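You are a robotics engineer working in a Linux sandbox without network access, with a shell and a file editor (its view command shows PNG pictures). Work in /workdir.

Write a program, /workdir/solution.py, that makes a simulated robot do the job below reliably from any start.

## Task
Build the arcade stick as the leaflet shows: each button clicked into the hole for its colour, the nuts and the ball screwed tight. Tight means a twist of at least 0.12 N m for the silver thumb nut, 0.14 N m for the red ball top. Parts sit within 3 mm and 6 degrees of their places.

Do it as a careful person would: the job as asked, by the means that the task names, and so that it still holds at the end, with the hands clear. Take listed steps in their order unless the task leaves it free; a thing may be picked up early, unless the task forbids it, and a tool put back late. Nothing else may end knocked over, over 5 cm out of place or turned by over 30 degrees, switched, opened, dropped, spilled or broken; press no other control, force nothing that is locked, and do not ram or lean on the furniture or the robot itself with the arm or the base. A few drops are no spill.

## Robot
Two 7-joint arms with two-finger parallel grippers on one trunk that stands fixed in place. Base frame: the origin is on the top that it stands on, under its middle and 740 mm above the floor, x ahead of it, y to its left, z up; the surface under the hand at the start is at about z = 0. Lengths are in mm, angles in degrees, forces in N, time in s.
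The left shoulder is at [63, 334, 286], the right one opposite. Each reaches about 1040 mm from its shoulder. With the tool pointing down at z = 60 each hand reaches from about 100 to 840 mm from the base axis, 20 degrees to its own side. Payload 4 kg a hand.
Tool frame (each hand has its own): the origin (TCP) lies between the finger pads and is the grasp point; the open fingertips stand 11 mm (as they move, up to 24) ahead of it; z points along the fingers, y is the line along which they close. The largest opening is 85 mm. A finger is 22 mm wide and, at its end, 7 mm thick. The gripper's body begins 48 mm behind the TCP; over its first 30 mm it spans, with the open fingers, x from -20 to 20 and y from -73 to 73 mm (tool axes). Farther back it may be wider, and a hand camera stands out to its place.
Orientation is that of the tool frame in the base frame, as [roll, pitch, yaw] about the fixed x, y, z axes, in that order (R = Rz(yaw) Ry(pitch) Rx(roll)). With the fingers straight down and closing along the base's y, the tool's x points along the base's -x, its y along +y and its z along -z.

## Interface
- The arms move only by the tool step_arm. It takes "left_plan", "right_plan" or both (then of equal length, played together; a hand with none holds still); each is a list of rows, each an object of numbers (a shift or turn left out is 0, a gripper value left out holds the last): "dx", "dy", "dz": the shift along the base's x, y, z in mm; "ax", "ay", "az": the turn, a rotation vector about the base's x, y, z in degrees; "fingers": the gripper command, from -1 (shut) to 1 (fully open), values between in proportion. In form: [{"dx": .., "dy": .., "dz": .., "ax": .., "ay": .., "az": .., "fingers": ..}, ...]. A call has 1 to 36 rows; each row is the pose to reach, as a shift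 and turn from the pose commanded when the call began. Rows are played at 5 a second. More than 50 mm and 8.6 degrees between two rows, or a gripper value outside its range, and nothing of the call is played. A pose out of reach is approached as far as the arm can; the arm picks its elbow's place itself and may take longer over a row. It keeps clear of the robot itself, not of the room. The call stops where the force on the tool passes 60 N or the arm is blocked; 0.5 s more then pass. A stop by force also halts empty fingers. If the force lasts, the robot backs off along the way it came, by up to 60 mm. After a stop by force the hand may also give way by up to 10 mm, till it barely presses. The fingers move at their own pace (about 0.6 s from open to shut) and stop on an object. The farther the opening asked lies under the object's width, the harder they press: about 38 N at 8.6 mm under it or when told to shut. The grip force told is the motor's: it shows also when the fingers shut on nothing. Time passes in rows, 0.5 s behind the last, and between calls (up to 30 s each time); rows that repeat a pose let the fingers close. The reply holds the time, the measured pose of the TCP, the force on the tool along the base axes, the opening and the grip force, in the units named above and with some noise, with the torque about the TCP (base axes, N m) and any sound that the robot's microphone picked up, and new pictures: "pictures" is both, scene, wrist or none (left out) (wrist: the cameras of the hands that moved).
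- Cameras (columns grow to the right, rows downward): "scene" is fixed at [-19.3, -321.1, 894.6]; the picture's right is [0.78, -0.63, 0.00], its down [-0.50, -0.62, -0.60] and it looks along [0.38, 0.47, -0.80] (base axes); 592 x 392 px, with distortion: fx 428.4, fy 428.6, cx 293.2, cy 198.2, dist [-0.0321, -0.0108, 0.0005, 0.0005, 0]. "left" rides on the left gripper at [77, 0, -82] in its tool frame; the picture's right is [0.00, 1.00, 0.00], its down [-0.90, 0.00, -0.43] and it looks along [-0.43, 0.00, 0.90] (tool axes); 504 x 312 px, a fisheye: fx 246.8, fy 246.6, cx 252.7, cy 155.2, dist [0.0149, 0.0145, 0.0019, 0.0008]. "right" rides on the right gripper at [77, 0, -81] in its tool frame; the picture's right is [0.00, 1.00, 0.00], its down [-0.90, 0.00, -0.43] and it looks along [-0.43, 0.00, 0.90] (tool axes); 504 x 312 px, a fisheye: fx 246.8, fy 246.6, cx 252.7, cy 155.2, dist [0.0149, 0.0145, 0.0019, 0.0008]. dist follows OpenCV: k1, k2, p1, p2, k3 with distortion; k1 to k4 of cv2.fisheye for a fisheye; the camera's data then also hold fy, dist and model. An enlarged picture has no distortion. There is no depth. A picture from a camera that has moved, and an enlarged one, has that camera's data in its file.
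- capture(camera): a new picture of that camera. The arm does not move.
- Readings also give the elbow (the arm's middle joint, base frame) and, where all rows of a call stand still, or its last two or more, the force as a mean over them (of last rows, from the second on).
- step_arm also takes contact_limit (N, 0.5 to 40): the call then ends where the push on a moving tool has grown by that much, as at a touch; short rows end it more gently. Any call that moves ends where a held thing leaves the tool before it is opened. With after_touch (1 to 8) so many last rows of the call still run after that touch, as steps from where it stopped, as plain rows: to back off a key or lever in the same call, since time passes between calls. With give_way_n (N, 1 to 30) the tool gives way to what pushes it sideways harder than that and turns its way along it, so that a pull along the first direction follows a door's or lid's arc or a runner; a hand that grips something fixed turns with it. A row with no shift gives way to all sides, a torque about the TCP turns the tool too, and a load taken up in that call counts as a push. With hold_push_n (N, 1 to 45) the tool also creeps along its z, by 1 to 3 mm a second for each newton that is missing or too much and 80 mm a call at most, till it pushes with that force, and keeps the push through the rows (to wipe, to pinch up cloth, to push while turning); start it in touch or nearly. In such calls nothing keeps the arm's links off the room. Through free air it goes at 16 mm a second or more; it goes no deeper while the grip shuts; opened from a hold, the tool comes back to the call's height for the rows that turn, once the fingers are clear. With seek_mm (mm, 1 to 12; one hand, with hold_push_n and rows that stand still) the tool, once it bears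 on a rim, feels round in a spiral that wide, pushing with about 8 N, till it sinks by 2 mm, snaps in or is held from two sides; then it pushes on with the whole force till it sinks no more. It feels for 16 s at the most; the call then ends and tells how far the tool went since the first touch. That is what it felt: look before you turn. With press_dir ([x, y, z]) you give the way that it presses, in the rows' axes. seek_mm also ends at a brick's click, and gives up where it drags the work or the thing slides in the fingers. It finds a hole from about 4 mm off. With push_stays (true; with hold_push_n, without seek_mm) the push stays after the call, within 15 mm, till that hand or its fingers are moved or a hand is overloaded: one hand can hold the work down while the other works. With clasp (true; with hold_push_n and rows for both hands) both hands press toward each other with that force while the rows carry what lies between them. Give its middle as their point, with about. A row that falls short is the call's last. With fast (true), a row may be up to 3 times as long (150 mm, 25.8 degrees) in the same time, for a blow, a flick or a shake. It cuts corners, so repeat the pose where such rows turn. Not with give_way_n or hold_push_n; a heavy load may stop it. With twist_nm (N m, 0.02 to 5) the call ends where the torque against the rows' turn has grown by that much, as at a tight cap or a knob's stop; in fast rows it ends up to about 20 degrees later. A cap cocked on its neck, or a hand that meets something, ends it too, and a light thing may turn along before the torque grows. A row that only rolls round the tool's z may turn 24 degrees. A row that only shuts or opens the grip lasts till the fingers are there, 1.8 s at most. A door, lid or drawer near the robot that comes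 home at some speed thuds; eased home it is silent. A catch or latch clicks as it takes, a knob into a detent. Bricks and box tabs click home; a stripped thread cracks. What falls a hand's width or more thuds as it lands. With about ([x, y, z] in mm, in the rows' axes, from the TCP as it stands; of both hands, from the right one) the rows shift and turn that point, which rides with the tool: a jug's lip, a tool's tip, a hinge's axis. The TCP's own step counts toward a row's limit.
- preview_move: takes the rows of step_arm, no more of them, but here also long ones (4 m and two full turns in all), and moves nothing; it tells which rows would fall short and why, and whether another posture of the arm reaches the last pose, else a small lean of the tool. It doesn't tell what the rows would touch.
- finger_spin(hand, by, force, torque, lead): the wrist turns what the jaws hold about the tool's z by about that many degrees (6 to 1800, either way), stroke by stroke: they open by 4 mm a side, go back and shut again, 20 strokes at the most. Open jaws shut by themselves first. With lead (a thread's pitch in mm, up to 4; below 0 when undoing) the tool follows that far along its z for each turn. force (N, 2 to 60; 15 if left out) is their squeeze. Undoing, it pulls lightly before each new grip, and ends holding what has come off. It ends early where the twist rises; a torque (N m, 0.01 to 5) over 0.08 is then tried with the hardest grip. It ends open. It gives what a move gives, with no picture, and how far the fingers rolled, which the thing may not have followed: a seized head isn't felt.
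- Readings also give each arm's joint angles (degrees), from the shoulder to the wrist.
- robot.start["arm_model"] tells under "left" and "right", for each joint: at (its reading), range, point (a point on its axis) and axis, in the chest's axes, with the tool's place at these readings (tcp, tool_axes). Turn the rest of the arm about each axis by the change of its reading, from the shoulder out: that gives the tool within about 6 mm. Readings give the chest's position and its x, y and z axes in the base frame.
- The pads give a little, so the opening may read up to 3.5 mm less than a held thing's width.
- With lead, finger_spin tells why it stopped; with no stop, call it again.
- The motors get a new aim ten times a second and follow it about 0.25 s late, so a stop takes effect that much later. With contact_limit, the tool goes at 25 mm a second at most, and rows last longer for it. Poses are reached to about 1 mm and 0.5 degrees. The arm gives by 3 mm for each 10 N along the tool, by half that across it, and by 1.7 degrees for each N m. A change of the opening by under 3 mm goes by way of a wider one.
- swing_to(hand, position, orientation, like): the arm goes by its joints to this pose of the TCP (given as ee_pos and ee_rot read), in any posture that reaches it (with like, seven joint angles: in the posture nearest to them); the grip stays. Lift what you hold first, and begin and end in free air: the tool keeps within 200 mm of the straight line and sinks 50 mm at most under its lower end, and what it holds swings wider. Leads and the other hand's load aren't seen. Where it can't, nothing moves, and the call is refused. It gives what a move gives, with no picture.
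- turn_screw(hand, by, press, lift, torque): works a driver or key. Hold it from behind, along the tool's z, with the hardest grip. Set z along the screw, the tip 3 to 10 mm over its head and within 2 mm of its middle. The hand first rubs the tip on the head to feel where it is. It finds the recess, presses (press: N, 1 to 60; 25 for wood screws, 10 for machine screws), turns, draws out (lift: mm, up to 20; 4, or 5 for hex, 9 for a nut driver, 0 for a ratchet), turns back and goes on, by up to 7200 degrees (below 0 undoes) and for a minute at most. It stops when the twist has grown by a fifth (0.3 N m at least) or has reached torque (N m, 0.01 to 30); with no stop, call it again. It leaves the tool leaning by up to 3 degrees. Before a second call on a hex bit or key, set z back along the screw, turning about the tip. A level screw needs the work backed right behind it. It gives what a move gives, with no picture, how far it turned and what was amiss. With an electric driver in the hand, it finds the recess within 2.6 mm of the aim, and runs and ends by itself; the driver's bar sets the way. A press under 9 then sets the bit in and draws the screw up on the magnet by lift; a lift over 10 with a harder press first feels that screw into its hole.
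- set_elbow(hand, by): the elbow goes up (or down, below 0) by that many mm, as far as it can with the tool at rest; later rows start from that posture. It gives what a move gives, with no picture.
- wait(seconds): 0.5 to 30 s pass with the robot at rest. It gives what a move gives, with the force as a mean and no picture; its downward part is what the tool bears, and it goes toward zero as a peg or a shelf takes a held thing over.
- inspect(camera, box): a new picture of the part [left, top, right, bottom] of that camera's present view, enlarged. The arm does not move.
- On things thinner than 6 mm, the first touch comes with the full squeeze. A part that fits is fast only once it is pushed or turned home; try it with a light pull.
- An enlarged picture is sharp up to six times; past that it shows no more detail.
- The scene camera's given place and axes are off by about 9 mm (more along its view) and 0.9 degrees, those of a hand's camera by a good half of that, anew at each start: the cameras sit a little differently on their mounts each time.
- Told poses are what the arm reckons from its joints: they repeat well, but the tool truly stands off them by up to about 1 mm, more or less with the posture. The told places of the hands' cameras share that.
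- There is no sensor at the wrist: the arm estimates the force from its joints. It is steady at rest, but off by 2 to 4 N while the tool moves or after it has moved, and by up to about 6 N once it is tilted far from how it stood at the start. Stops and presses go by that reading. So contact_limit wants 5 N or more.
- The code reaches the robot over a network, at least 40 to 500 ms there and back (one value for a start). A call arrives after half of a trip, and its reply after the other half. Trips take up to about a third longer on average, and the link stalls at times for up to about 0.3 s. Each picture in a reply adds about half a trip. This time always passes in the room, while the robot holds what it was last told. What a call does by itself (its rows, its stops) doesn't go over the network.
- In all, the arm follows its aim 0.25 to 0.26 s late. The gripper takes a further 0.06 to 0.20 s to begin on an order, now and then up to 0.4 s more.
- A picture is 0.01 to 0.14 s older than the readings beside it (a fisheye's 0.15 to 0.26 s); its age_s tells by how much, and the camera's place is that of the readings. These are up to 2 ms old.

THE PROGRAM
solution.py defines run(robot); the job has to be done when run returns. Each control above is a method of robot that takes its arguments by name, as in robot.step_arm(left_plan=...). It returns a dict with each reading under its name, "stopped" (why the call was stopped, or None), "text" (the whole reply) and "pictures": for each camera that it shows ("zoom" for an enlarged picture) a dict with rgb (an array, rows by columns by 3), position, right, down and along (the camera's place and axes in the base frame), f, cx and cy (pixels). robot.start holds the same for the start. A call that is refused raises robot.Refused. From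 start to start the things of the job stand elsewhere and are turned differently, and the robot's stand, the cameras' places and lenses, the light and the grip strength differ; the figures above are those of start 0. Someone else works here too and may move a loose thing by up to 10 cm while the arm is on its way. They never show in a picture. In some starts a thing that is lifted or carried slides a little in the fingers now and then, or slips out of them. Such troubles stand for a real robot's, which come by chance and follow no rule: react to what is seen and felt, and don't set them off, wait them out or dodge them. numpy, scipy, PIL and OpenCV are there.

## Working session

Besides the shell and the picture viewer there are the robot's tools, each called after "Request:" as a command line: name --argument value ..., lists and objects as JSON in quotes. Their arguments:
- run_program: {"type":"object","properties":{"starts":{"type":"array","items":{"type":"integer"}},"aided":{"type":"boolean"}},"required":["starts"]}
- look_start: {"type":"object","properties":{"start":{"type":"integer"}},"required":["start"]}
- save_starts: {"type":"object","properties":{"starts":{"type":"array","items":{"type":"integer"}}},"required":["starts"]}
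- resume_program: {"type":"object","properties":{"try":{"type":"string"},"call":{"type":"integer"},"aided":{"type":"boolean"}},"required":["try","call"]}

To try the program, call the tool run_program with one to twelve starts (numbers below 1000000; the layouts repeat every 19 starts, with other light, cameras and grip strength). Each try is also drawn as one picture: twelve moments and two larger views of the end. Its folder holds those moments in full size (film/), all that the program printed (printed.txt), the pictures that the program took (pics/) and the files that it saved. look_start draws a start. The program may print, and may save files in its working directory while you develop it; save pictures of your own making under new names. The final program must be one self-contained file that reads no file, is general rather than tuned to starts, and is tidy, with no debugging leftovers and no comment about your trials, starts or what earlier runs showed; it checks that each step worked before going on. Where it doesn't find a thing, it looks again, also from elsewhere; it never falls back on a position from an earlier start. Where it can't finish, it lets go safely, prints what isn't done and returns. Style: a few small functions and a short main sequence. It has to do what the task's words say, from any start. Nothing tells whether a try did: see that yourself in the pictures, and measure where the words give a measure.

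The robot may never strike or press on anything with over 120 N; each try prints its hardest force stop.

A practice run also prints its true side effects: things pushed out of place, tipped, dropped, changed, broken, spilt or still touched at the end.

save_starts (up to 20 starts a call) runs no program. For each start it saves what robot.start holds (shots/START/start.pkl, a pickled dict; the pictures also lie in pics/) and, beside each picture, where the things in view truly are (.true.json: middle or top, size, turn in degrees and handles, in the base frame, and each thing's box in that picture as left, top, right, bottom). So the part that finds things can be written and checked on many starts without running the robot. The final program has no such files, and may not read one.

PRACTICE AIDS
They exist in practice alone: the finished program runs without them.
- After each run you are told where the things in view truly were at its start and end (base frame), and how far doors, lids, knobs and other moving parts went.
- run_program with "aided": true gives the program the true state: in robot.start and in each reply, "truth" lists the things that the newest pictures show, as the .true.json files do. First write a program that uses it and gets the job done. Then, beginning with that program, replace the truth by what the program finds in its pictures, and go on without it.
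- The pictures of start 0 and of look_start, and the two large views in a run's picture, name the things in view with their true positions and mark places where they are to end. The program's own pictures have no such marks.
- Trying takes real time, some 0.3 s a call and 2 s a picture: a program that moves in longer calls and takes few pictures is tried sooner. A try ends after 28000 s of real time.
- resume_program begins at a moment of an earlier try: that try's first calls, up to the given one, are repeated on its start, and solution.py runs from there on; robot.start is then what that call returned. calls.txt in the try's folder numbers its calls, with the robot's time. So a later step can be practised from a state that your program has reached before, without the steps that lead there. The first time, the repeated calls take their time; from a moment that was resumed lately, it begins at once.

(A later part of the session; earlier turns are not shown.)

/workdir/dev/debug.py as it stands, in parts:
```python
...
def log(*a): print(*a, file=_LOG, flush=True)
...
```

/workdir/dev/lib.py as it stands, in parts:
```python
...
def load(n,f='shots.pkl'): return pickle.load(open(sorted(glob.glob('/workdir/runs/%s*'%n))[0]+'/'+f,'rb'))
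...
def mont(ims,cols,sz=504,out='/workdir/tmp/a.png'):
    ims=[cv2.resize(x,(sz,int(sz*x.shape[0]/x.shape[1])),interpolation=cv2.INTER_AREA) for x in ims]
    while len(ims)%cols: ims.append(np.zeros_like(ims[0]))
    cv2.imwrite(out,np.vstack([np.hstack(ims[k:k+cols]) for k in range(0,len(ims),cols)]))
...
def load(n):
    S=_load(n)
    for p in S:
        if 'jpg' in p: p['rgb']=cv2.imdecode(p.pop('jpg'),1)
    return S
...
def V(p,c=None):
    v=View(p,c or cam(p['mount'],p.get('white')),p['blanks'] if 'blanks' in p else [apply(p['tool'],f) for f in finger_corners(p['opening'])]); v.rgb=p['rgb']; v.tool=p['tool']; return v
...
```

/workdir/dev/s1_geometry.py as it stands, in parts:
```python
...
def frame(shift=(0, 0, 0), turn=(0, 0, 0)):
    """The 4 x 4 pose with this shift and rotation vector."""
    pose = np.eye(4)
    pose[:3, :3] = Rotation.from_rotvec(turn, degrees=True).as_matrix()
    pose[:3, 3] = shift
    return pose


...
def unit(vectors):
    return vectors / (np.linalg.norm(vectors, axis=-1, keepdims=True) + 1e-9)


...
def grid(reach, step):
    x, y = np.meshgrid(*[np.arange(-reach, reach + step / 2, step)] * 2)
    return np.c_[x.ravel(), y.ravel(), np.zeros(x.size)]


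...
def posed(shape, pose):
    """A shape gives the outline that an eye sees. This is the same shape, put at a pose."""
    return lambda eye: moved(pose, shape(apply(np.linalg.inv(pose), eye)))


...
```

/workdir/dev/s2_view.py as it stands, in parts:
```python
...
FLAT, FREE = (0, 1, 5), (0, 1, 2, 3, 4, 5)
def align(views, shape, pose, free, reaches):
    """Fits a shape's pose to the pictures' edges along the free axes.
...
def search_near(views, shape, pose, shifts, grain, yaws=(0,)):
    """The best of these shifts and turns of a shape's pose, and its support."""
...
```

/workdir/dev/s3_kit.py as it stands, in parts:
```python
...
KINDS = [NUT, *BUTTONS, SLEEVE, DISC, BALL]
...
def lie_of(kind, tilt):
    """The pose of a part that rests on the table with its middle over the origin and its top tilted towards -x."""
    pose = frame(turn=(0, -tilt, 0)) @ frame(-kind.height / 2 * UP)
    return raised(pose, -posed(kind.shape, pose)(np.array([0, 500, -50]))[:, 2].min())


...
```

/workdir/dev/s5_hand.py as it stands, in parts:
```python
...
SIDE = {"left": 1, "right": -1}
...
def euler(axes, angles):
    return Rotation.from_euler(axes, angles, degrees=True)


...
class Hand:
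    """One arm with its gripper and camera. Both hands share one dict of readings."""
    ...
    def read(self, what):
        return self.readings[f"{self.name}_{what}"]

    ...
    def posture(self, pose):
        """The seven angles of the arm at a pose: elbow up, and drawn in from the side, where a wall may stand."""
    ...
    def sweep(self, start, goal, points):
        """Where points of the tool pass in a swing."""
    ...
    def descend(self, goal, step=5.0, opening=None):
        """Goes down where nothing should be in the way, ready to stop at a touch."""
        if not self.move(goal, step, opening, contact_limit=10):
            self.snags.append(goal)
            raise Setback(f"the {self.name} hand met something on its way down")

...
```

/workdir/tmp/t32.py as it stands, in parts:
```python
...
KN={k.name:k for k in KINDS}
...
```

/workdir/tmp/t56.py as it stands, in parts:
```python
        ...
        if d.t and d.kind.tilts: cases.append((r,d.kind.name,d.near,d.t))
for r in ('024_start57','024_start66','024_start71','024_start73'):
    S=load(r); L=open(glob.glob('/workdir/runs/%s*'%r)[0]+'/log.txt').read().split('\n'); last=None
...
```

Request:
run_program --starts '[57,66,71,73]' --aided true

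```text
start 57: the program ran to its end; ended at 1480 s after 554 calls; force stops 0; side effects: stick button is still touched; picture: runs/025_start57/film.png
truly, at the start (base frame, mm): arcade stick case middle [272.0, 144.0, 47.0], turned -90.0 degrees; button panel middle [327.0, 384.0, 16.0], turned 0.0 degrees; lever sleeve middle [247.0, -98.0, 21.0], turned 10.0 degrees; dust disc middle [464.0, -70.0, 15.0], turned -90.0 degrees; silver thumb nut middle [489.0, 394.0, 7.0], turned -120.0 degrees; silver thumb nut middle [445.0, 256.0, 7.0], turned -66.0 degrees; silver thumb nut middle [420.0, 138.0, 7.0], turned 25.0 degrees; silver thumb nut middle [439.0, 65.0, 7.0], turned 164.0 degrees; red arcade button middle [344.0, -23.0, 17.0], turned -16.0 degrees; red arcade button middle [106.0, -22.0, 17.0], turned -165.0 degrees; yellow arcade button middle [159.0, -95.0, 17.0], turned -28.0 degrees; yellow arcade button middle [521.0, -184.0, 17.0], turned 141.0 degrees; green arcade button middle [412.0, 2.0, 17.0], turned -86.0 degrees; green arcade button middle [366.0, -99.0, 17.0], turned -173.0 degrees; blue arcade button middle [281.0, -35.0, 17.0], turned -69.0 degrees; blue arcade button middle [112.0, 79.0, 17.0], turned -4.0 degrees
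truly, at the end (base frame, mm): arcade stick case middle [272.0, 144.0, 47.0], turned -90.0 degrees; button panel middle [271.0, 143.0, 50.0], turned -90.0 degrees; lever sleeve middle [247.0, -98.0, 21.0], turned 10.0 degrees; dust disc middle [464.0, -70.0, 15.0], turned -90.0 degrees; silver thumb nut middle [489.0, 394.0, 7.0], turned -120.0 degrees; silver thumb nut middle [445.0, 256.0, 7.0], turned -66.0 degrees; silver thumb nut middle [420.0, 138.0, 7.0], turned 25.0 degrees; silver thumb nut middle [83.0, 185.0, 7.0], turned 72.0 degrees; red arcade button middle [344.0, -23.0, 17.0], turned -16.0 degrees; red arcade button middle [38.0, 150.0, 17.0], turned 152.0 degrees; yellow arcade button middle [159.0, -96.0, 17.0], turned -28.0 degrees; yellow arcade button middle [238.0, 86.0, 152.0], turned -171.0 degrees; green arcade button middle [412.0, 2.0, 17.0], turned -86.0 degrees; green arcade button middle [366.0, -99.0, 17.0], turned -173.0 degrees; blue arcade button middle [281.0, -35.0, 17.0], turned -69.0 degrees; blue arcade button middle [105.0, 85.0, 17.0], turned -2.0 degrees
Trying again: the left hand lost what it held
Trying again: dropped
regained thumb nut
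Trying again: dropped
regained thumb nut
Trying again: dropped
Trying again: the right hand met something on its way down
Trying again: the right hand met something on its way down
Trying again: the right hand met something on its way down
lost black button
Trying again: dropped
regained red button
Trying again: the yellow button is not where it was
Trying again: the right hand met something on its way down
Trying again: the right hand finds no way down
Trying again: the right hand finds no way down
lost yellow button
Stopped: the right hand finds no way down. Not done: panel, thumb nut, black button, red button, yellow button, green button, blue button, sleeve, dust disc, ball top.
Trying again: the right hand finds no way down
Trying again: the right hand finds no way down
Trying again: the right hand finds no way down
Trying again: the right hand finds no way down
The hands could not be taken clear: the right hand finds no way down.

start 66: the program ran to its end; ended at 2160 s after 774 calls; force stops 0; side effects: none; picture: runs/025_start66/film.png
truly, at the start (base frame, mm): arcade stick case middle [272.0, 94.0, 47.0], turned -90.0 degrees; button panel middle [324.0, 326.0, 16.0], turned 1.0 degrees; lever sleeve middle [570.0, -166.0, 21.0], turned -133.0 degrees; dust disc middle [462.0, -97.0, 15.0], turned -90.0 degrees; silver thumb nut middle [462.0, 202.0, 7.0], turned -85.0 degrees; silver thumb nut middle [460.0, 159.0, 7.0], turned -77.0 degrees; silver thumb nut middle [459.0, 115.0, 7.0], turned -102.0 degrees; silver thumb nut middle [467.0, 75.0, 7.0], turned -85.0 degrees; red arcade button middle [265.0, -154.0, 17.0], turned 80.0 degrees; red arcade button middle [192.0, -108.0, 17.0], turned -62.0 degrees; yellow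 arcade button middle [260.0, -81.0, 17.0], turned -97.0 degrees; yellow arcade button middle [136.0, -12.0, 17.0], turned 92.0 degrees; green arcade button middle [101.0, 172.0, 17.0], turned 51.0 degrees; green arcade button middle [125.0, -79.0, 17.0], turned -7.0 degrees; blue arcade button middle [323.0, -141.0, 17.0], turned 79.0 degrees; blue arcade button middle [72.0, -231.0, 17.0], turned 145.0 degrees
truly, at the end (base frame, mm): arcade stick case middle [272.0, 93.0, 47.0], turned -90.0 degrees; button panel middle [271.0, 94.0, 50.0], turned -90.0 degrees; lever sleeve middle [570.0, -166.0, 21.0], turned -133.0 degrees; dust disc middle [462.0, -97.0, 15.0], turned -90.0 degrees; silver thumb nut middle [459.0, 201.0, 7.0], turned -95.0 degrees; silver thumb nut middle [460.0, 159.0, 7.0], turned -77.0 degrees; silver thumb nut middle [423.0, 157.0, 7.0], turned -117.0 degrees; silver thumb nut middle [424.0, 95.0, 7.0], turned -111.0 degrees; red arcade button middle [392.0, -138.0, 17.0], turned 47.0 degrees; red arcade button middle [192.0, -108.0, 17.0], turned -62.0 degrees; yellow arcade button middle [289.0, 35.0, 59.0], turned -120.0 degrees; yellow arcade button middle [136.0, -12.0, 17.0], turned 92.0 degrees; green arcade button middle [25.0, -44.0, 15.0], turned 7.0 degrees; green arcade button middle [125.0, -79.0, 17.0], turned -7.0 degrees; blue arcade button middle [323.0, -141.0, 17.0], turned 79.0 degrees; blue arcade button middle [72.0, -231.0, 17.0], turned 145.0 degrees
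Trying again: the thumb nut is not where it was
Trying again: dropped
regained thumb nut
Trying again: dropped
regained thumb nut
Trying again: dropped
Trying again: still missed
Trying again: still missed
Trying again: still missed
lost black button
Trying again: dropped
regained red button
Trying again: dropped
Trying again: still missed
Trying again: still missed
Trying again: still missed
lost yellow button
Trying again: dropped
Trying again: the left hand met something on its way down
Trying again: the left hand met something on its way down
Trying again: still missed
lost green button
The arcade stick is built.

start 71: the program ran to its end; ended at 1155 s after 437 calls; force stops 0; side effects: stick button is still touched; picture: runs/025_start71/film.png
truly, at the start (base frame, mm): arcade stick case middle [272.0, 94.0, 47.0], turned -90.0 degrees; button panel middle [319.0, 338.0, 16.0], turned -1.0 degrees; lever sleeve middle [496.0, -194.0, 21.0], turned -153.0 degrees; dust disc middle [462.0, -82.0, 15.0], turned -89.0 degrees; silver thumb nut middle [414.0, 129.0, 7.0], turned 155.0 degrees; silver thumb nut middle [462.0, 142.0, 7.0], turned 137.0 degrees; silver thumb nut middle [451.0, 62.0, 7.0], turned -100.0 degrees; silver thumb nut middle [593.0, -158.0, 7.0], turned 93.0 degrees; red arcade button middle [333.0, -157.0, 17.0], turned -101.0 degrees; red arcade button middle [249.0, -92.0, 17.0], turned 176.0 degrees; yellow arcade button middle [188.0, -128.0, 17.0], turned 8.0 degrees; yellow arcade button middle [311.0, -83.0, 17.0], turned 22.0 degrees; green arcade button middle [389.0, -124.0, 17.0], turned 81.0 degrees; green arcade button middle [84.0, -123.0, 17.0], turned 34.0 degrees; blue arcade button middle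 [571.0, -226.0, 17.0], turned -128.0 degrees; blue arcade button middle [115.0, 45.0, 17.0], turned 137.0 degrees
truly, at the end (base frame, mm): arcade stick case middle [272.0, 94.0, 47.0], turned -90.0 degrees; button panel middle [273.0, 93.0, 50.0], turned -90.0 degrees; lever sleeve middle [496.0, -194.0, 21.0], turned -153.0 degrees; dust disc middle [462.0, -82.0, 15.0], turned -89.0 degrees; silver thumb nut middle [414.0, 129.0, 7.0], turned 155.0 degrees; silver thumb nut middle [462.0, 142.0, 7.0], turned 137.0 degrees; silver thumb nut middle [405.0, 88.0, 7.0], turned -130.0 degrees; silver thumb nut middle [235.0, 134.0, 16.0], turned 56.0 degrees; red arcade button middle [300.0, -48.0, 17.0], turned -172.0 degrees; red arcade button middle [179.0, 24.0, 154.0], turned 147.0 degrees; yellow arcade button middle [188.0, -128.0, 17.0], turned 8.0 degrees; yellow arcade button middle [318.0, -86.0, 17.0], turned -53.0 degrees; green arcade button middle [389.0, -124.0, 17.0], turned 81.0 degrees; green arcade button middle [84.0, -123.0, 17.0], turned 34.0 degrees; blue arcade button middle [571.0, -226.0, 17.0], turned -128.0 degrees; blue arcade button middle [115.0, 45.0, 17.0], turned 137.0 degrees
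Trying again: dropped
Trying again: no way for the right arm: it found no way there; nothing moved
Trying again: still missed
Trying again: still missed
lost thumb nut
Trying again: dropped
regained thumb nut
Trying again: dropped
Trying again: still missed
Trying again: still missed
Trying again: still missed
lost black button
Trying again: dropped
Trying again: the right hand finds no way down
Trying again: the right hand finds no way down
Trying again: the right hand finds no way down
lost red button
Stopped: the right hand finds no way down. Not done: panel, thumb nut, black button, red button, yellow button, green button, blue button, sleeve, dust disc, ball top.
Trying again: the right hand finds no way down
Trying again: the right hand finds no way down
Trying again: the right hand finds no way down
Trying again: the right hand finds no way down
The hands could not be taken clear: the right hand finds no way down.

start 73: the program ran to its end; ended at 1765 s after 655 calls; force stops 0; side effects: none; picture: runs/025_start73/film.png
truly, at the start (base frame, mm): arcade stick case middle [322.0, 144.0, 47.0], turned -90.0 degrees; button panel middle [372.0, 391.0, 16.0], turned 2.0 degrees; lever sleeve middle [497.0, 5.0, 27.0], turned -164.0 degrees; dust disc middle [512.0, -47.0, 15.0], turned -90.0 degrees; silver thumb nut middle [498.0, 260.0, 7.0], turned 71.0 degrees; silver thumb nut middle [448.0, 261.0, 7.0], turned -107.0 degrees; silver thumb nut middle [507.0, 72.0, 7.0], turned 94.0 degrees; silver thumb nut middle [516.0, 192.0, 7.0], turned -109.0 degrees; red arcade button middle [92.0, -118.0, 17.0], turned 10.0 degrees; red arcade button middle [237.0, -69.0, 17.0], turned -175.0 degrees; yellow arcade button middle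 [614.0, -126.0, 17.0], turned -25.0 degrees; yellow arcade button middle [430.0, -96.0, 17.0], turned -5.0 degrees; green arcade button middle [393.0, -24.0, 17.0], turned -92.0 degrees; green arcade button middle [88.0, 89.0, 17.0], turned 128.0 degrees; blue arcade button middle [448.0, -25.0, 17.0], turned -104.0 degrees; blue arcade button middle [367.0, -118.0, 17.0], turned 35.0 degrees
truly, at the end (base frame, mm): arcade stick case middle [322.0, 144.0, 47.0], turned -90.0 degrees; button panel middle [323.0, 144.0, 50.0], turned -90.0 degrees; lever sleeve middle [499.0, 8.0, 27.0], turned -168.0 degrees; dust disc middle [512.0, -46.0, 15.0], turned -90.0 degrees; silver thumb nut middle [498.0, 260.0, 7.0], turned 71.0 degrees; silver thumb nut middle [446.0, 265.0, 7.0], turned -107.0 degrees; silver thumb nut middle [508.0, 72.0, 7.0], turned 93.0 degrees; silver thumb nut middle [216.0, 173.0, 7.0], turned 61.0 degrees; red arcade button middle [493.0, -161.0, 17.0], turned -8.0 degrees; red arcade button middle [312.0, -120.0, 15.0], turned -5.0 degrees; yellow arcade button middle [614.0, -126.0, 17.0], turned -25.0 degrees; yellow arcade button middle [420.0, -81.0, 17.0], turned -19.0 degrees; green arcade button middle [153.0, 155.0, 17.0], turned 74.0 degrees; green arcade button middle [88.0, 89.0, 17.0], turned 128.0 degrees; blue arcade button middle [451.0, -69.0, 15.0], turned -166.0 degrees; blue arcade button middle [372.0, -119.0, 17.0], turned 35.0 degrees
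Trying again: dropped
regained thumb nut
Trying again: dropped
regained thumb nut
Trying again: dropped
Trying again: still missed
Trying again: the right hand met something on its way down
Trying again: the right hand met something on its way down
lost black button
Trying again: dropped
Trying again: the right hand met something on its way down
regained red button
Trying again: dropped
Trying again: the fingers did not close on a yellow button
Trying again: the right hand finds no way down
Trying again: the right hand finds no way down
lost yellow button
Trying again: dropped
regained green button
Trying again: dropped
Trying again: the right hand met something on its way down
Trying again: the right hand met something on its way down
Trying again: the right hand met something on its way down
lost blue button
The arcade stick is built.
```

```bash
cd /workdir; cat > dev/rl.sh <<'EOF'
#!/bin/bash
# condensed recovery log: rl.sh run
grep -E "^(== (DROP|LOST|REG)|!!|    STRAYS|    find_lie|    pick_fallen|#.*(PREVIEW|REFUSED|descend.*STOP))" /workdir/runs/$1*/log.txt | sed -E 's/, /,/g; s/ +/ /g; s/ (examine|stand_up)<(stand_up|recover)//; s/ F \[.*//; s/\.0\b//g; s/(thumb|button) //; s/STOP.*//' | grep -v "SETBACK.*\(dropped\|met something\|still missed\)" | cut -c1-${W:-150}
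EOF
chmod +x dev/rl.sh; W=210 dev/rl.sh 025_start71 | head -60
```

```text
== DROP nut [291.51 120.01 170.4 ] 28 onplate
 STRAYS nut [[719,-8],[732,14],[138,240],[659,-2]]
#98 REFUSED swing<travel<view_from {'hand': 'right','position': [88.5,190.5,156.5],'orientation': [180,1.2722218725854067e-14,146.84394734986492],'like': [86.84394734986489,36.399709763735366,4.355509977683887e
!! SETBACK swing<travel<view_from no way for the right arm: it found no way there; nothing moved
 STRAYS nut [[204,-373],[418,-302],[418,-210],[418,-349]]
 find_lie nut s0.52 tilt 90 at [ 403.73 -304.26 9.75] hd -198
 find_lie nut s0.53 tilt 180 at [ 414.38 -221.69 6.5 ] hd 6
 find_lie nut s0.42 tilt 180 at [ 413.73 -360.92 6.5 ] hd -12
 STRAYS nut [[204,-217],[418,-349],[418,-302],[176,-138]]
 find_lie nut s0.63 tilt 90 at [ 221.73 -200.38 9.75] hd -269
 find_lie nut s0.42 tilt 180 at [ 413.7 -360.65 6.5 ] hd 24
 find_lie nut s0.43 tilt 180 at [ 413.34 -314.63 6.5 ] hd -9
 find_lie nut s0.00 tilt 0 at [ 181.2 -131.55 6.5 ] hd -9
== LOST still missed
== DROP nut [405.73 88.47 169.5 ] 71 
 find_lie nut s1.06 tilt 0 at [406.19 88.73 6.5 ] hd 9
== REGAINED 59.60000000000002
== DROP black [305.94 164.36 170.7 ] 77 onplate
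 STRAYS black [[342,-126],[104,-102],[58,425],[132,59]]
 find_lie black s0.39 tilt 180 at [ 354.62 -141.1 16. ] hd 12
 find_lie black s0.00 tilt 0 at [ 102.55 -107.9 17. ] hd 19
 find_lie black s0.00 tilt 0 at [119. 44.78 17. ] hd 0
 STRAYS black [[420,70],[425,18],[262,-334],[356,-144]]
 find_lie black s0.54 tilt 80 at [405.93 86.1 12.23] hd -6
 find_lie black s1.21 tilt 0 at [408.48 7.23 17. ] hd 8
 STRAYS black [[425,17],[136,59],[418,70],[359,-274]]
 find_lie black s1.21 tilt 0 at [408.32 6.07 17. ] hd 3
 STRAYS black [[426,18],[419,70],[358,-272],[440,-430]]
 find_lie black s1.20 tilt 0 at [408.64 7.34 17. ] hd 8
== LOST still missed
== DROP red [304.87 -10.77 169.8 ] 131 onplate
 find_lie red s0.82 tilt 180 at [ 220.21 -100.35 16. ] hd -5
 pick_fallen lean -55 foot [-21.95 -0.39 26.64]
#406 REFUSED swing<travel<approach {'hand': 'right','position': [112.467228558521,115.34559491515914,170],'orientation': [180,-54.99999999999997,-37.79073255728955],'like': [103.81235957040194,56.93968399205511
!! SETBACK swing<travel<approach no way for the right arm: it found no way there; nothing moved
#407 REFUSED swing<travel<approach {'hand': 'right','position': [129.1963688868023,109.13696472587075,170],'orientation': [180,-54.99999999999997,172.20926744271043],'like': [51.62025360181682,45.98345357340094
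!! SETBACK swing<travel<approach no way for the right arm: it found no way there; nothing moved
#408 REFUSED swing<travel<approach {'hand': 'right','position': [110.8036311131977,110.86303527412925,170],'orientation': [180,-54.99999999999997,-7.79073255728957],'like': [112.84255807914978,45.92110663421332
!! SETBACK swing<travel<approach no way for the right arm: it found no way there; nothing moved
#409 REFUSED swing<travel<approach {'hand': 'right','position': [128.39580671560824,113.85077397164316,170],'orientation': [-180,-54.99999999999997,-157.79073255728957],'like': [60.66297651608593,57.00143904331
!! SETBACK swing<travel<approach no way for the right arm: it found no way there; nothing moved
!! SETBACK approach<put_down<stand_up the right hand finds no way down
#410 REFUSED swing<travel<approach {'hand': 'right','position': [112.467228558521,115.34559491515914,170],'orientation': [180,-54.99999999999997,-37.79073255728955],'like': [103.81235957040194,56.93968399205511
!! SETBACK swing<travel<approach no way for the right arm: it found no way there; nothing moved
#411 REFUSED swing<travel<approach {'hand': 'right','position': [129.1963688868023,109.13696472587075,170],'orientation': [180,-54.99999999999997,172.20926744271043],'like': [51.62025360181682,45.98345357340094
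!! SETBACK swing<travel<approach no way for the right arm: it found no way there; nothing moved
#412 REFUSED swing<travel<approach {'hand': 'right','position': [110.8036311131977,110.86303527412925,170],'orientation': [180,-54.99999999999997,-7.79073255728957],'like': [112.84255807914978,45.92110663421332
!! SETBACK swing<travel<approach no way for the right arm: it found no way there; nothing moved
#413 REFUSED swing<travel<approach {'hand': 'right','position': [128.39580671560824,113.85077397164316,170],'orientation': [-180,-54.99999999999997,-157.79073255728957],'like': [60.66297651608593,57.00143904331
!! SETBACK swing<travel<approach no way for the right arm: it found no way there; nothing moved
!! SETBACK approach<put_down<free_hands the right hand finds no way down
#414 REFUSED swing<travel<approach {'hand': 'right','position': [112.467228558521,115.34559491515914,170],'orientation': [180,-54.99999999999997,-37.79073255728955],'like': [103.81235957040194,56.93968399205511
!! SETBACK swing<travel<approach no way for the right arm: it found no way there; nothing moved
#415 REFUSED swing<travel<approach {'hand': 'right','position': [129.1963688868023,109.13696472587075,170],'orientation': [180,-54.99999999999997,172.20926744271043],'like': [51.62025360181682,45.98345357340094
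!! SETBACK swing<travel<approach no way for the right arm: it found no way there; nothing moved
#416 REFUSED swing<travel<approach {'hand': 'right','position': [110.8036311131977,110.86303527412925,170],'orientation': [180,-54.99999999999997,-7.79073255728957],'like': [112.84255807914978,45.92110663421332
!! SETBACK swing<travel<approach no way for the right arm: it found no way there; nothing moved
#417 REFUSED swing<travel<approach {'hand': 'right','position': [128.39580671560824,113.85077397164316,170],'orientation': [-180,-54.99999999999997,-157.79073255728957],'like': [60.66297651608593,57.00143904331
!! SETBACK swing<travel<approach no way for the right arm: it found no way there; nothing moved
!! SETBACK approach<put_down<free_hands the right hand finds no way down
```

```bash
cd /workdir && cat > tmp/t62.py <<'EOF'
exec(open('/workdir/dev/lib.py').read()); import re
def H(n):
    h=Hand.__new__(Hand); h.name=n; h.shoulder=np.array([60,330*SIDE[n],286.]); h.snags=[]; return h
def P(p,r):
    T=frame(p); T[:3,:3]=euler('xyz',r).as_matrix(); return T
def dev(h,a,b):
    s=h.sweep(a,b,np.zeros((1,3)))[:,0]; d=unit(b[:3,3]-a[:3,3]); t=np.clip((s-a[:3,3])@d,0,np.linalg.norm(b[:3,3]-a[:3,3])); return np.linalg.norm(s-a[:3,3]-t[:,None]*d,axis=1).max(), min(a[2,3],b[2,3])-s[:,2].min()
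seen=set(); ok=[]
for f in sorted(glob.glob('/workdir/runs/02[1-5]*/log.txt')):
    last={}
    for l in open(f):
        m=re.match(r'#\d+ (\S+) ([lr]) t \S+ (\[.*?\]) (\[.*?\])',l)
        if m:
            n={'l':'left','r':'right'}[m[2]]; T=P(eval(m[3]),eval(m[4]))
            if m[1].startswith('swing<travel') and n in last and (f[14:17] in ('025','024') or np.random.rand()<0.1): ok.append((*dev(H(n),last[n],T),f[14:25],n[0],T[:3,3]))
            last[n]=T
        m=re.match(r"#\d+ REFUSED (\S+) (\{.*\})",l)
        if m:
            k=eval(m[2]); key=str(np.round(k['position']))
            if key in seen: continue
            seen.add(key); h=H(k['hand']); T=P(k['position'],k['orientation']); a=last[k['hand']]
            print(f[14:25],m[1][13:],k['hand'][0],a[:3,3].round(),T[:3,3].round(),'dev %.0f sink %.0f'%dev(h,a,T),h.posture(a).round(),h.posture(T).round())
print('accepted: max dev',sorted(round(o[0]) for o in ok)[-8:],'max sink',sorted(round(o[1]) for o in ok)[-12:])
print(sorted([(o[3],*o[4][:2].round().tolist()) for o in ok if o[4][0]<130 and o[4][1]*(1 if o[3]=='r' else -1)>0 and o[4][2]<200]))
EOF
python3 tmp/t62.py
```

```text
021_start48 approach r [399. 206. 171.] [160. 336. 170.] dev 13 sink 6 [ 64.  49.   0.  57. -13.  72. -95.] [76. 56. -0. 42. 12. 80. 97.]
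021_start48 approach r [399. 206. 171.] [161. 339. 170.] dev 19 sink 5 [ 64.  49.   0.  57. -13.  72. -95.] [76. 65. -0. 23. 11. 96. 70.]
024_start66 approach r [ 360. -100.  170.] [ 388. -107.  170.] dev 23 sink 22 [ 37.  19.  -0. 111.   0.  50. 151.] [  11.   56.    0.   74.   31.  104. -153.]
025_start57 approach r [415.  78. 170.] [ 49. 151. 170.] dev 41 sink 38 [ 43.  26.  -0. 108.  28.  24. 133.] [  61.   44.    0.   97.   55.   73. -141.]
025_start57 approach r [ 419. -100.  260.] [428.  67. 170.] dev 50 sink -0 [ 33.  19.  -0.  93.   0.  68. -66.] [ 75.  42.  -0. 101. -68.  62. 137.]
025_start57 approach r [240.  80. 170.] [109. 144. 170.] dev 25 sink 23 [ 66.  27.   0.  98.  -0.  55. 137.] [108.  55.   0.  71. -39.  96. 141.]
025_start57 approach r [240.  80. 170.] [131. 139. 170.] dev 38 sink 26 [ 66.  27.   0.  98.  -0.  55. 137.] [  54.   49.    0.   85.   46.   84. -141.]
025_start57 approach r [240.  80. 170.] [131. 145. 170.] dev 19 sink 19 [ 66.  27.   0.  98.  -0.  55. 137.] [  62.   61.   -0.   56.   33.  108. -144.]
025_start57 approach r [240.  80. 170.] [109. 138. 170.] dev 43 sink 28 [ 66.  27.   0.  98.  -0.  55. 137.] [115.  43.  -0.  99. -55.  72. 142.]
025_start71 view_from r [120. 140. 170.] [ 88. 190. 156.] dev 1 sink 0 [ 83.  30.   0.  93.  -0.  57. -60.] [ 87.  36.  -0.  84.   0.  60. -60.]
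025_start71 approach r [180.  20. 169.] [112. 115. 170.] dev 16 sink 14 [ 71.  18.   0. 113.   0.  49. 147.] [104.  57.   0.  65. -32. 104. 147.]
025_start71 approach r [180.  20. 169.] [129. 109. 170.] dev 36 sink 22 [ 71.  18.   0. 113.   0.  49. 147.] [  52.   46.   -0.   91.   45.   82. -144.]
025_start71 approach r [180.  20. 169.] [111. 111. 170.] dev 25 sink 22 [ 71.  18.   0. 113.   0.  49. 147.] [113.  46.  -0.  91. -45.  82. 144.]
025_start71 approach r [180.  20. 169.] [128. 114. 170.] dev 16 sink 14 [ 71.  18.   0. 113.   0.  49. 147.] [  61.   57.   -0.   65.   32.  104. -147.]
025_start73 approach l [ 484. -146.  170.] [ 490. -147.  170.] dev 37 sink 9 [ -41.   37.    0.   86.  -25.   36. -128.] [ -32.   39.   -0.  106. -100.   36.  134.]
025_start73 approach r [149. 122. 170.] [115. 152. 170.] dev 39 sink 28 [ 73.  22.  -0. 109.  15.  38. 132.] [  53.   44.    0.   97.   55.   73. -140.]
025_start73 approach r [149. 122. 170.] [116. 157. 170.] dev 23 sink 22 [ 73.  22.  -0. 109.  15.  38. 132.] [  60.   56.    0.   67.   39.   97. -140.]
025_start73 approach r [149. 122. 170.] [ 95. 158. 170.] dev 51 sink 42 [ 73.  22.  -0. 109.  15.  38. 132.] [109.  56.  -0.  67. -39.  97. 140.]
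025_start73 approach r [360.  80. 260.] [ 94. 153. 170.] dev 35 sink -0 [ 54.  29.  -0.  76.  -0.  75. 132.] [116.  44.   0.  97. -55.  73. 140.]
025_start73 approach r [360.  80. 260.] [ 99. 149. 170.] dev 21 sink -0 [ 54.  29.  -0.  76.  -0.  75. 132.] [  54.   38.   -0.  111.   68.   62. -144.]
025_start73 approach r [360.  80. 260.] [101. 155. 170.] dev 23 sink 0 [ 54.  29.  -0.  76.  -0.  75. 132.] [  58.   50.   -0.   83.   46.   85. -139.]
025_start73 approach r [360.  80. 260.] [100. 160. 170.] dev 20 sink 0 [ 54.  29.  -0.  76.  -0.  75. 132.] [  66.   63.   -0.   52.   34.  109. -142.]
025_start73 approach r [240.  80. 260.] [ 80. 158. 170.] dev 22 sink 0 [ 66.  21.   0.  89.   0.  70. 132.] [111.  56.  -0.  68. -39.  97. 140.]
025_start73 approach r [420.  20. 259.] [ 79. 153. 170.] dev 33 sink -0 [ 44.  28.   0.  78.   0.  74. 132.] [118.  44.  -0.  97. -55.  73. 141.]
accepted: max dev [174, 181, 188, 188, 203, 203, 214, 214] max sink [29, 30, 33, 35, 42, 44, 48, 49, 59, 61, 62, 64]
[('l', 85.0, -42.0), ('l', 92.0, -108.0), ('l', 108.0, -20.0), ('l', 113.0, -51.0), ('l', 124.0, -43.0), ('r', -17.0, 124.0), ('r', 8.0, 124.0), ('r', 14.0, 154.0), ('r', 16.0, 155.0), ('r', 23.0, 157.0), ('r', 23.0, 157.0), ('r', 26.0, 154.0), ('r', 28.0, 152.0), ('r', 29.0, 155.0), ('r', 29.0, 162.0), ('r', 30.0, 155.0), ('r', 30.0, 155.0), ('r', 30.0, 155.0), ('r', 30.0, 155.0), ('r', 30.0, 155.0), ('r', 30.0, 155.0), ('r', 30.0, 155.0), ('r', 30.0, 155.0), ('r', 30.0, 155.0), ('r', 30.0, 155.0), ('r', 30.0, 155.0), ('r', 30.0, 156.0), ('r', 31.0, 155.0), ('r', 35.0, 157.0), ('r', 38.0, 150.0), ('r', 41.0, 159.0), ('r', 42.0, 159.0), ('r', 44.0, 156.0), ('r', 44.0, 156.0), ('r', 48.0, 161.0), ('r', 49.0, 161.0), ('r', 73.0, 154.0), ('r', 75.0, 155.0), ('r', 75.0, 155.0), ('r',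 78.0, 82.0), ('r', 83.0, 161.0), ('r', 83.0, 185.0), ('r', 90.0, 155.0), ('r', 90.0, 155.0), ('r', 90.0, 163.0), ('r', 94.0, 152.0), ('r', 102.0, 170.0), ('r', 102.0, 173.0), ('r', 103.0, 81.0), ('r', 104.0, 151.0), ('r', 105.0, 32.0), ('r', 105.0, 40.0), ('r', 107.0, 99.0), ('r', 107.0, 99.0), ('r', 110.0, 203.0), ('r', 112.0, 36.0), ('r', 112.0, 171.0), ('r', 120.0, 80.0), ('r', 120.0, 139.0), ('r', 120.0, 140.0), ('r', 120.0, 140.0), ('r', 120.0, 140.0), ('r', 120.0, 140.0), ('r', 120.0, 140.0), ('r', 120.0, 140.0), ('r', 120.0, 140.0), ('r', 120.0, 140.0), ('r', 120.0, 140.0), ('r', 120.0, 140.0), ('r', 120.0, 140.0), ('r', 120.0, 140.0), ('r', 121.0, 43.0), ('r', 121.0, 80.0), ('r', 121.0, 140.0), ('r', 123.0, 151.0), ('r', 123.0, 176.0), ('r', 125.0, 158.0), ('r', 125.0, 158.0), ('r', 126.0, 95.0), ('r', 126.0, 95.0), ('r', 126.0, 157.0), ('r', 126.0, 158.0), ('r', 126.0, 158.0), ('r', 127.0, 121.0), ('r', 129.0, 100.0), ('r', 130.0, 99.0)]
```

```bash
cd /workdir && for r in 57 66 73; do echo "### $r"; W=125 dev/rl.sh 025_start$r | grep -v "REFUSED\|no way\|s0\.[0-5]" | awk '{k=$0; if(!(k in s)){s[k]=1; print}}' | head -42; done
```

```text
### 57
!! SETBACK rise<pick_panel<mount_panel the left hand lost what it held
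== DROP nut [418.65 81.74 170.7 ] 47 
 find_lie nut s0.86 tilt 180 at [420.07 88.57 6.5 ] hd 6
 pick_fallen lean -55 foot [-8.75 0.33 29.74]
 find_lie nut s0.69 tilt 90 at [ 31.24 155.26 9.75] hd 17
 pick_fallen lean -55 foot [-9.47 0.11 23.64]
 find_lie nut s1.03 tilt 0 at [ 35.27 156.8 6.5 ] hd -7
== REGAINED 163.70000000000005
== DROP nut [ 82.84 184.51 170.4 ] 57 
 find_lie nut s1.03 tilt 0 at [ 83.17 185.81 6.5 ] hd -9
== REGAINED 37.60000000000002
== DROP black [160.6 204.91 170.1 ] 63 
 STRAYS black [[126,95],[120,-7],[172,-78],[78,82]]
 STRAYS black [[462,-440],[131,90],[422,-442],[238,-8]]
 find_lie black s0.84 tilt 80 at [ 451.94 -456.46 12.23] hd -3
#303 descend<pick_fallen<stand_up r t 790.5 [437.8,-456,51.1] [-179.9,27,176.3]
 STRAYS black [[420,-452],[460,-452],[346,-272],[432,-380]]
 find_lie black s1.01 tilt 130 at [ 426.41 -465.87 15.89] hd -181
#325 descend<pick_fallen<stand_up r t 889.5 [439.9,-466.6,61.5] [179.9,24.7,-1.8]
 STRAYS black [[418,-452],[472,-446],[394,-456],[414,-268]]
 find_lie black s0.98 tilt 130 at [ 429.39 -465.74 15.89] hd -178
#347 descend<pick_fallen<stand_up r t 981.3 [439.1,-465.3,50.7] [179.9,14.8,1.1]
== LOST the right hand met something on its way down
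== DROP red [185.78 63.71 170.3 ] 101 onplate
 STRAYS red [[56,-104]]
 STRAYS red [[35,-116],[360,-367],[208,-368]]
 find_lie red s0.74 tilt 80 at [ 42.87 -118.75 15.17] hd -56
 pick_fallen lean 27 foot [ 4.3 0.37 34.6 ]
 find_lie red s0.88 tilt 80 at [ 30.25 156.39 15.17] hd -70
 pick_fallen lean -55 foot [-24.61 0.51 28.87]
 find_lie red s1.11 tilt 0 at [ 38.19 151.09 17. ] hd 11
== REGAINED 336.5
!! SETBACK confirm<pick<pick the yellow is not where it was
 find_lie yellow s0.87 tilt 180 at [ 584.61 -198.1 16. ] hd 5
 pick_fallen lean -55 foot [-23.49 0.1 24.84]
 find_lie yellow s0.91 tilt 80 at [436.29 73.97 15.17] hd -61
 pick_fallen lean -55 foot [-21.36 -0.24 29.04]
#523 descend<put_down<stand_up r t 1458.3 [423.9,67.9,47.9] [179.8,-55.1,-13.2]
### 66
!! SETBACK confirm<pick<pick the nut is not where it was
 find_lie nut s1.06 tilt 0 at [422.75 158.27 6.5 ] hd -7
== DROP nut [419.12 96.74 170.5 ] 34 
 find_lie nut s1.07 tilt 0 at [424.07 94.84 6.5 ] hd -2
== REGAINED 100.70000000000002
== DROP nut [454.66 202.52 170.7 ] 40 
 find_lie nut s1.05 tilt 0 at [459.39 201.03 6.5 ] hd -6
== REGAINED 46
== DROP black [385.67 124.02 170.8 ] 46 
 STRAYS black [[95,-212],[148,-64],[214,-91],[286,-136]]
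 STRAYS black [[328,-62],[330,306],[416,71],[438,-430]]
 find_lie black s1.27 tilt 0 at [310.8 -73.32 17. ] hd 12
 STRAYS black [[328,-62],[330,306],[440,-430],[396,216]]
 find_lie black s1.26 tilt 0 at [310.98 -73.57 17. ] hd 10
 STRAYS black [[328,-62],[330,306],[438,-432],[358,-276]]
 find_lie black s1.15 tilt 0 at [310.31 -73.49 17. ] hd 11
== LOST still missed
== DROP red [273.24 -11.45 169.6 ] 106 onplate
 STRAYS red [[365,-406]]
 STRAYS red [[292,-49],[365,-412],[208,-415]]
 find_lie red s1.07 tilt 180 at [290.46 -48.03 16. ] hd 2
 pick_fallen lean -55 foot [-18.76 -0.22 24.63]
 find_lie red s0.98 tilt 80 at [ 389.67 -136.14 15.17] hd 82
 pick_fallen lean -55 foot [-23.97 0.06 29.06]
 find_lie red s1.12 tilt 0 at [ 391.83 -137.33 17. ] hd 5
== REGAINED 257.69999999999993
== DROP yellow [278.95 20.44 170.6 ] 130 onplate
 STRAYS yellow [[154,-6],[298,-301],[215,-211],[168,425]]
 find_lie yellow s1.12 tilt 0 at [136.44 -11.89 17. ] hd 9
 STRAYS yellow [[296,-302],[672,-302],[786,274]]
 STRAYS yellow [[296,-302],[671,-301],[460,-214]]
 STRAYS yellow [[296,-302],[671,-301],[598,-337]]
== DROP green [183.03 112.1 169.8 ] 188 onplate
 STRAYS green [[252,-222],[214,-210],[352,-222],[322,-220]]
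 STRAYS green [[212,-362],[293,-342],[263,-260],[275,-238]]
 find_lie green s0.72 tilt 80 at [ 228.49 -359.64 15.17] hd 0
#678 descend<pick_fallen<stand_up l t 1838 [229.3,-349.3,44.2] [179.5,27.5,89.8]
 STRAYS green [[215,-364],[262,-334],[238,-364],[294,-342]]
 find_lie green s0.95 tilt 80 at [ 231.72 -361.18 15.17] hd 0
#700 descend<pick_fallen<stand_up l t 1928.8 [231.3,-357.7,38.4] [-179.9,-15.4,-89.3]
 STRAYS green [[142,-80],[350,-361],[203,-360],[263,-302]]
 find_lie green s1.10 tilt 0 at [125.81 -79.53 17. ] hd 10
### 73
== DROP nut [472.7 202.43 169.6 ] 28 
 find_lie nut s0.83 tilt 180 at [536.07 101.16 6.5 ] hd -4
 pick_fallen lean -55 foot [-13.62 0.11 30.09]
 find_lie nut s0.73 tilt 90 at [ 77.92 156.37 9.75] hd 31
 pick_fallen lean -55 foot [-8.84 0.12 23.26]
 find_lie nut s1.03 tilt 0 at [ 93.82 152.09 6.5 ] hd 3
== REGAINED 172.79999999999998
== DROP nut [150.23 188.44 170.8 ] 38 
 find_lie nut s0.99 tilt 0 at [215.68 172.94 6.5 ] hd -3
== REGAINED 43.30000000000001
== DROP black [342.59 11.07 170.1 ] 44 
 STRAYS black [[107,100],[460,41],[114,-104],[482,146]]
 find_lie black s1.22 tilt 0 at [443.53 30.88 17. ] hd -33
 STRAYS black [[461,41],[515,-444],[485,149],[412,-12]]
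 find_lie black s1.26 tilt 0 at [444.66 30.54 17. ] hd 11
 STRAYS black [[470,-444],[510,-444],[479,149],[460,41]]
 find_lie black s0.99 tilt 80 at [ 484.17 -459.05 12.23] hd 1
#287 descend<pick_fallen<stand_up r t 796.3 [471.4,-459.3,51.3] [-179.9,27,-178.9]
 STRAYS black [[470,-454],[482,-380],[569,-288],[581,-421]]
 find_lie black s1.02 tilt 80 at [ 477.7 -465.72 12.23] hd 0
#309 descend<pick_fallen<stand_up r t 903.5 [467.2,-464.9,50.7] [-179.9,14.9,-179.2]
== LOST the right hand met something on its way down
== DROP red [239.71 -49.93 170.4 ] 89 
 STRAYS red [[311,-118],[252,-358],[407,-356]]
 find_lie red s0.86 tilt 80 at [ 311.99 -119.52 15.17] hd -94
#342 descend<pick_fallen<stand_up r t 984.1 [313.7,-100.9,45.1] [179.8,27.2,85.9]
 STRAYS red [[74,-118],[310,-118],[256,-358],[266,-376]]
 find_lie red s0.84 tilt 180 at [ 89.61 -121.66 16. ] hd -12
 pick_fallen lean -55 foot [-22.41 -0.7 27.15]
 find_lie red s0.87 tilt 80 at [ 488.98 -163.16 15.17] hd -75
 pick_fallen lean -53 foot [-21.89 -1.73 34. ]
 find_lie red s1.09 tilt 0 at [ 492.33 -161.72 17. ] hd 2
== REGAINED 285.30000000000007
== DROP yellow [399.01 -20.28 170.6 ] 104 
 STRAYS yellow [[344,-253],[424,76],[-150,119]]
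 find_lie yellow s0.61 tilt 130 at [ 351.18 -253.71 17.8 ] hd -184
 find_lie yellow s0.84 tilt 130 at [425.13 78.34 17.8 ] hd 76
!! SETBACK seize<pick_fallen<stand_up the fingers did not close on a yellow button
 STRAYS yellow [[432,82],[424,54]]
 find_lie yellow s0.88 tilt 80 at [425.51 76.61 15.17] hd 77
 pick_fallen lean -15 foot [ 0.17 0.19 34.65]
 find_lie yellow s0.99 tilt 80 at [146. 131.5 15.17] hd -250
```

```bash
cd /workdir && sed -i "s/('024_start57','024_start66','024_start71','024_start73'):/('024_start57','024_start66','024_start71','024_start73','025_start57','025_start66','025_start71','025_start73'):/; s/find_lie stand_up\\\\S\*/find_lie \\\\S*/" tmp/t56.py && python3 tmp/t56.py && cat > tmp/t63.py <<'EOF'
exec(open('/workdir/dev/lib.py').read()); KN={k.name:k for k in KINDS}
cases=pickle.load(open('/workdir/tmp/near.pkl','rb')); R={}
for r,n,near,t in cases:
    tl=t['tilt']
    if 'button' not in n or tl is None: continue
    if isinstance(tl,str):
        if float(tl[1:5])<0.8: continue
        tl=int(tl.split('/')[1])
    if 5<tl<170: continue
    views=[V(p) for p in near]; kind=KN[n]; c=np.array(t['centre'],float); o=[]
    for tilt in (0,180):
        shape=posed(kind.shape, lie_of(kind, tilt)); place=search_near(views, shape, frame(c*(1,1,0)), grid(16, 2), 1.5)[0]; place = align(views, shape, place, FLAT, (2, 1, 0.7))[0]
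        o.append(search_near(views, shape, place, grid(0.5, 0.5), 0.8)[1] / kind.par)
    R.setdefault(tl>90,[]).append('%s %.2f/%.2f'%(n[:3],*o))
for k in R: print(k,R[k])
EOF
python3 tmp/t63.py; grep -n "== DROP black" runs/025*/log.txt | cut -c1-120; python3 - <<'EOF'
exec(open('/workdir/dev/lib.py').read())
ims=[]
for r,k in (('025_start57',63),('025_start66',46),('025_start71',77),('025_start73',44)):
    S=load(r); ims+=[np.ascontiguousarray(S[i]['rgb'][:,:,::-1]) for i in (k,k+2)]
ims=[cv2.resize(i,(390,390)) for i in ims]; mont(ims,4,390)
EOF
```

```text
176
True ['yel 0.71/0.95', 'red 0.57/1.01', 'yel 0.64/1.00', 'blu 0.67/1.08', 'bla 0.83/0.99', 'bla 0.81/1.11', 'bla 0.76/1.14', 'red 0.70/1.07']
False ['gre 1.10/0.79', 'bla 1.13/0.74', 'red 1.11/0.70', 'red 1.12/0.76', 'red 1.10/0.71', 'yel 1.14/0.86', 'bla 1.25/0.80', 'bla 1.26/0.77', 'bla 1.16/0.72', 'red 1.12/0.67', 'yel 1.12/0.82', 'gre 1.10/0.80', 'bla 1.19/0.82', 'bla 1.21/0.78', 'bla 1.22/0.80', 'red 1.09/0.82', 'bla 1.22/0.81', 'bla 1.27/0.81', 'red 1.09/0.77', 'red 1.10/0.59', 'gre 1.11/0.78']
runs/025_start57/log.txt:305:== DROP black button [160.6  204.91 170.1 ] 63 
runs/025_start66/log.txt:214:== DROP black button [385.67 124.02 170.8 ] 46 
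runs/025_start71/log.txt:308:== DROP black button [305.94 164.36 170.7 ] 77 onplate
runs/025_start73/log.txt:228:== DROP black button [342.59  11.07 170.1 ] 44 
```

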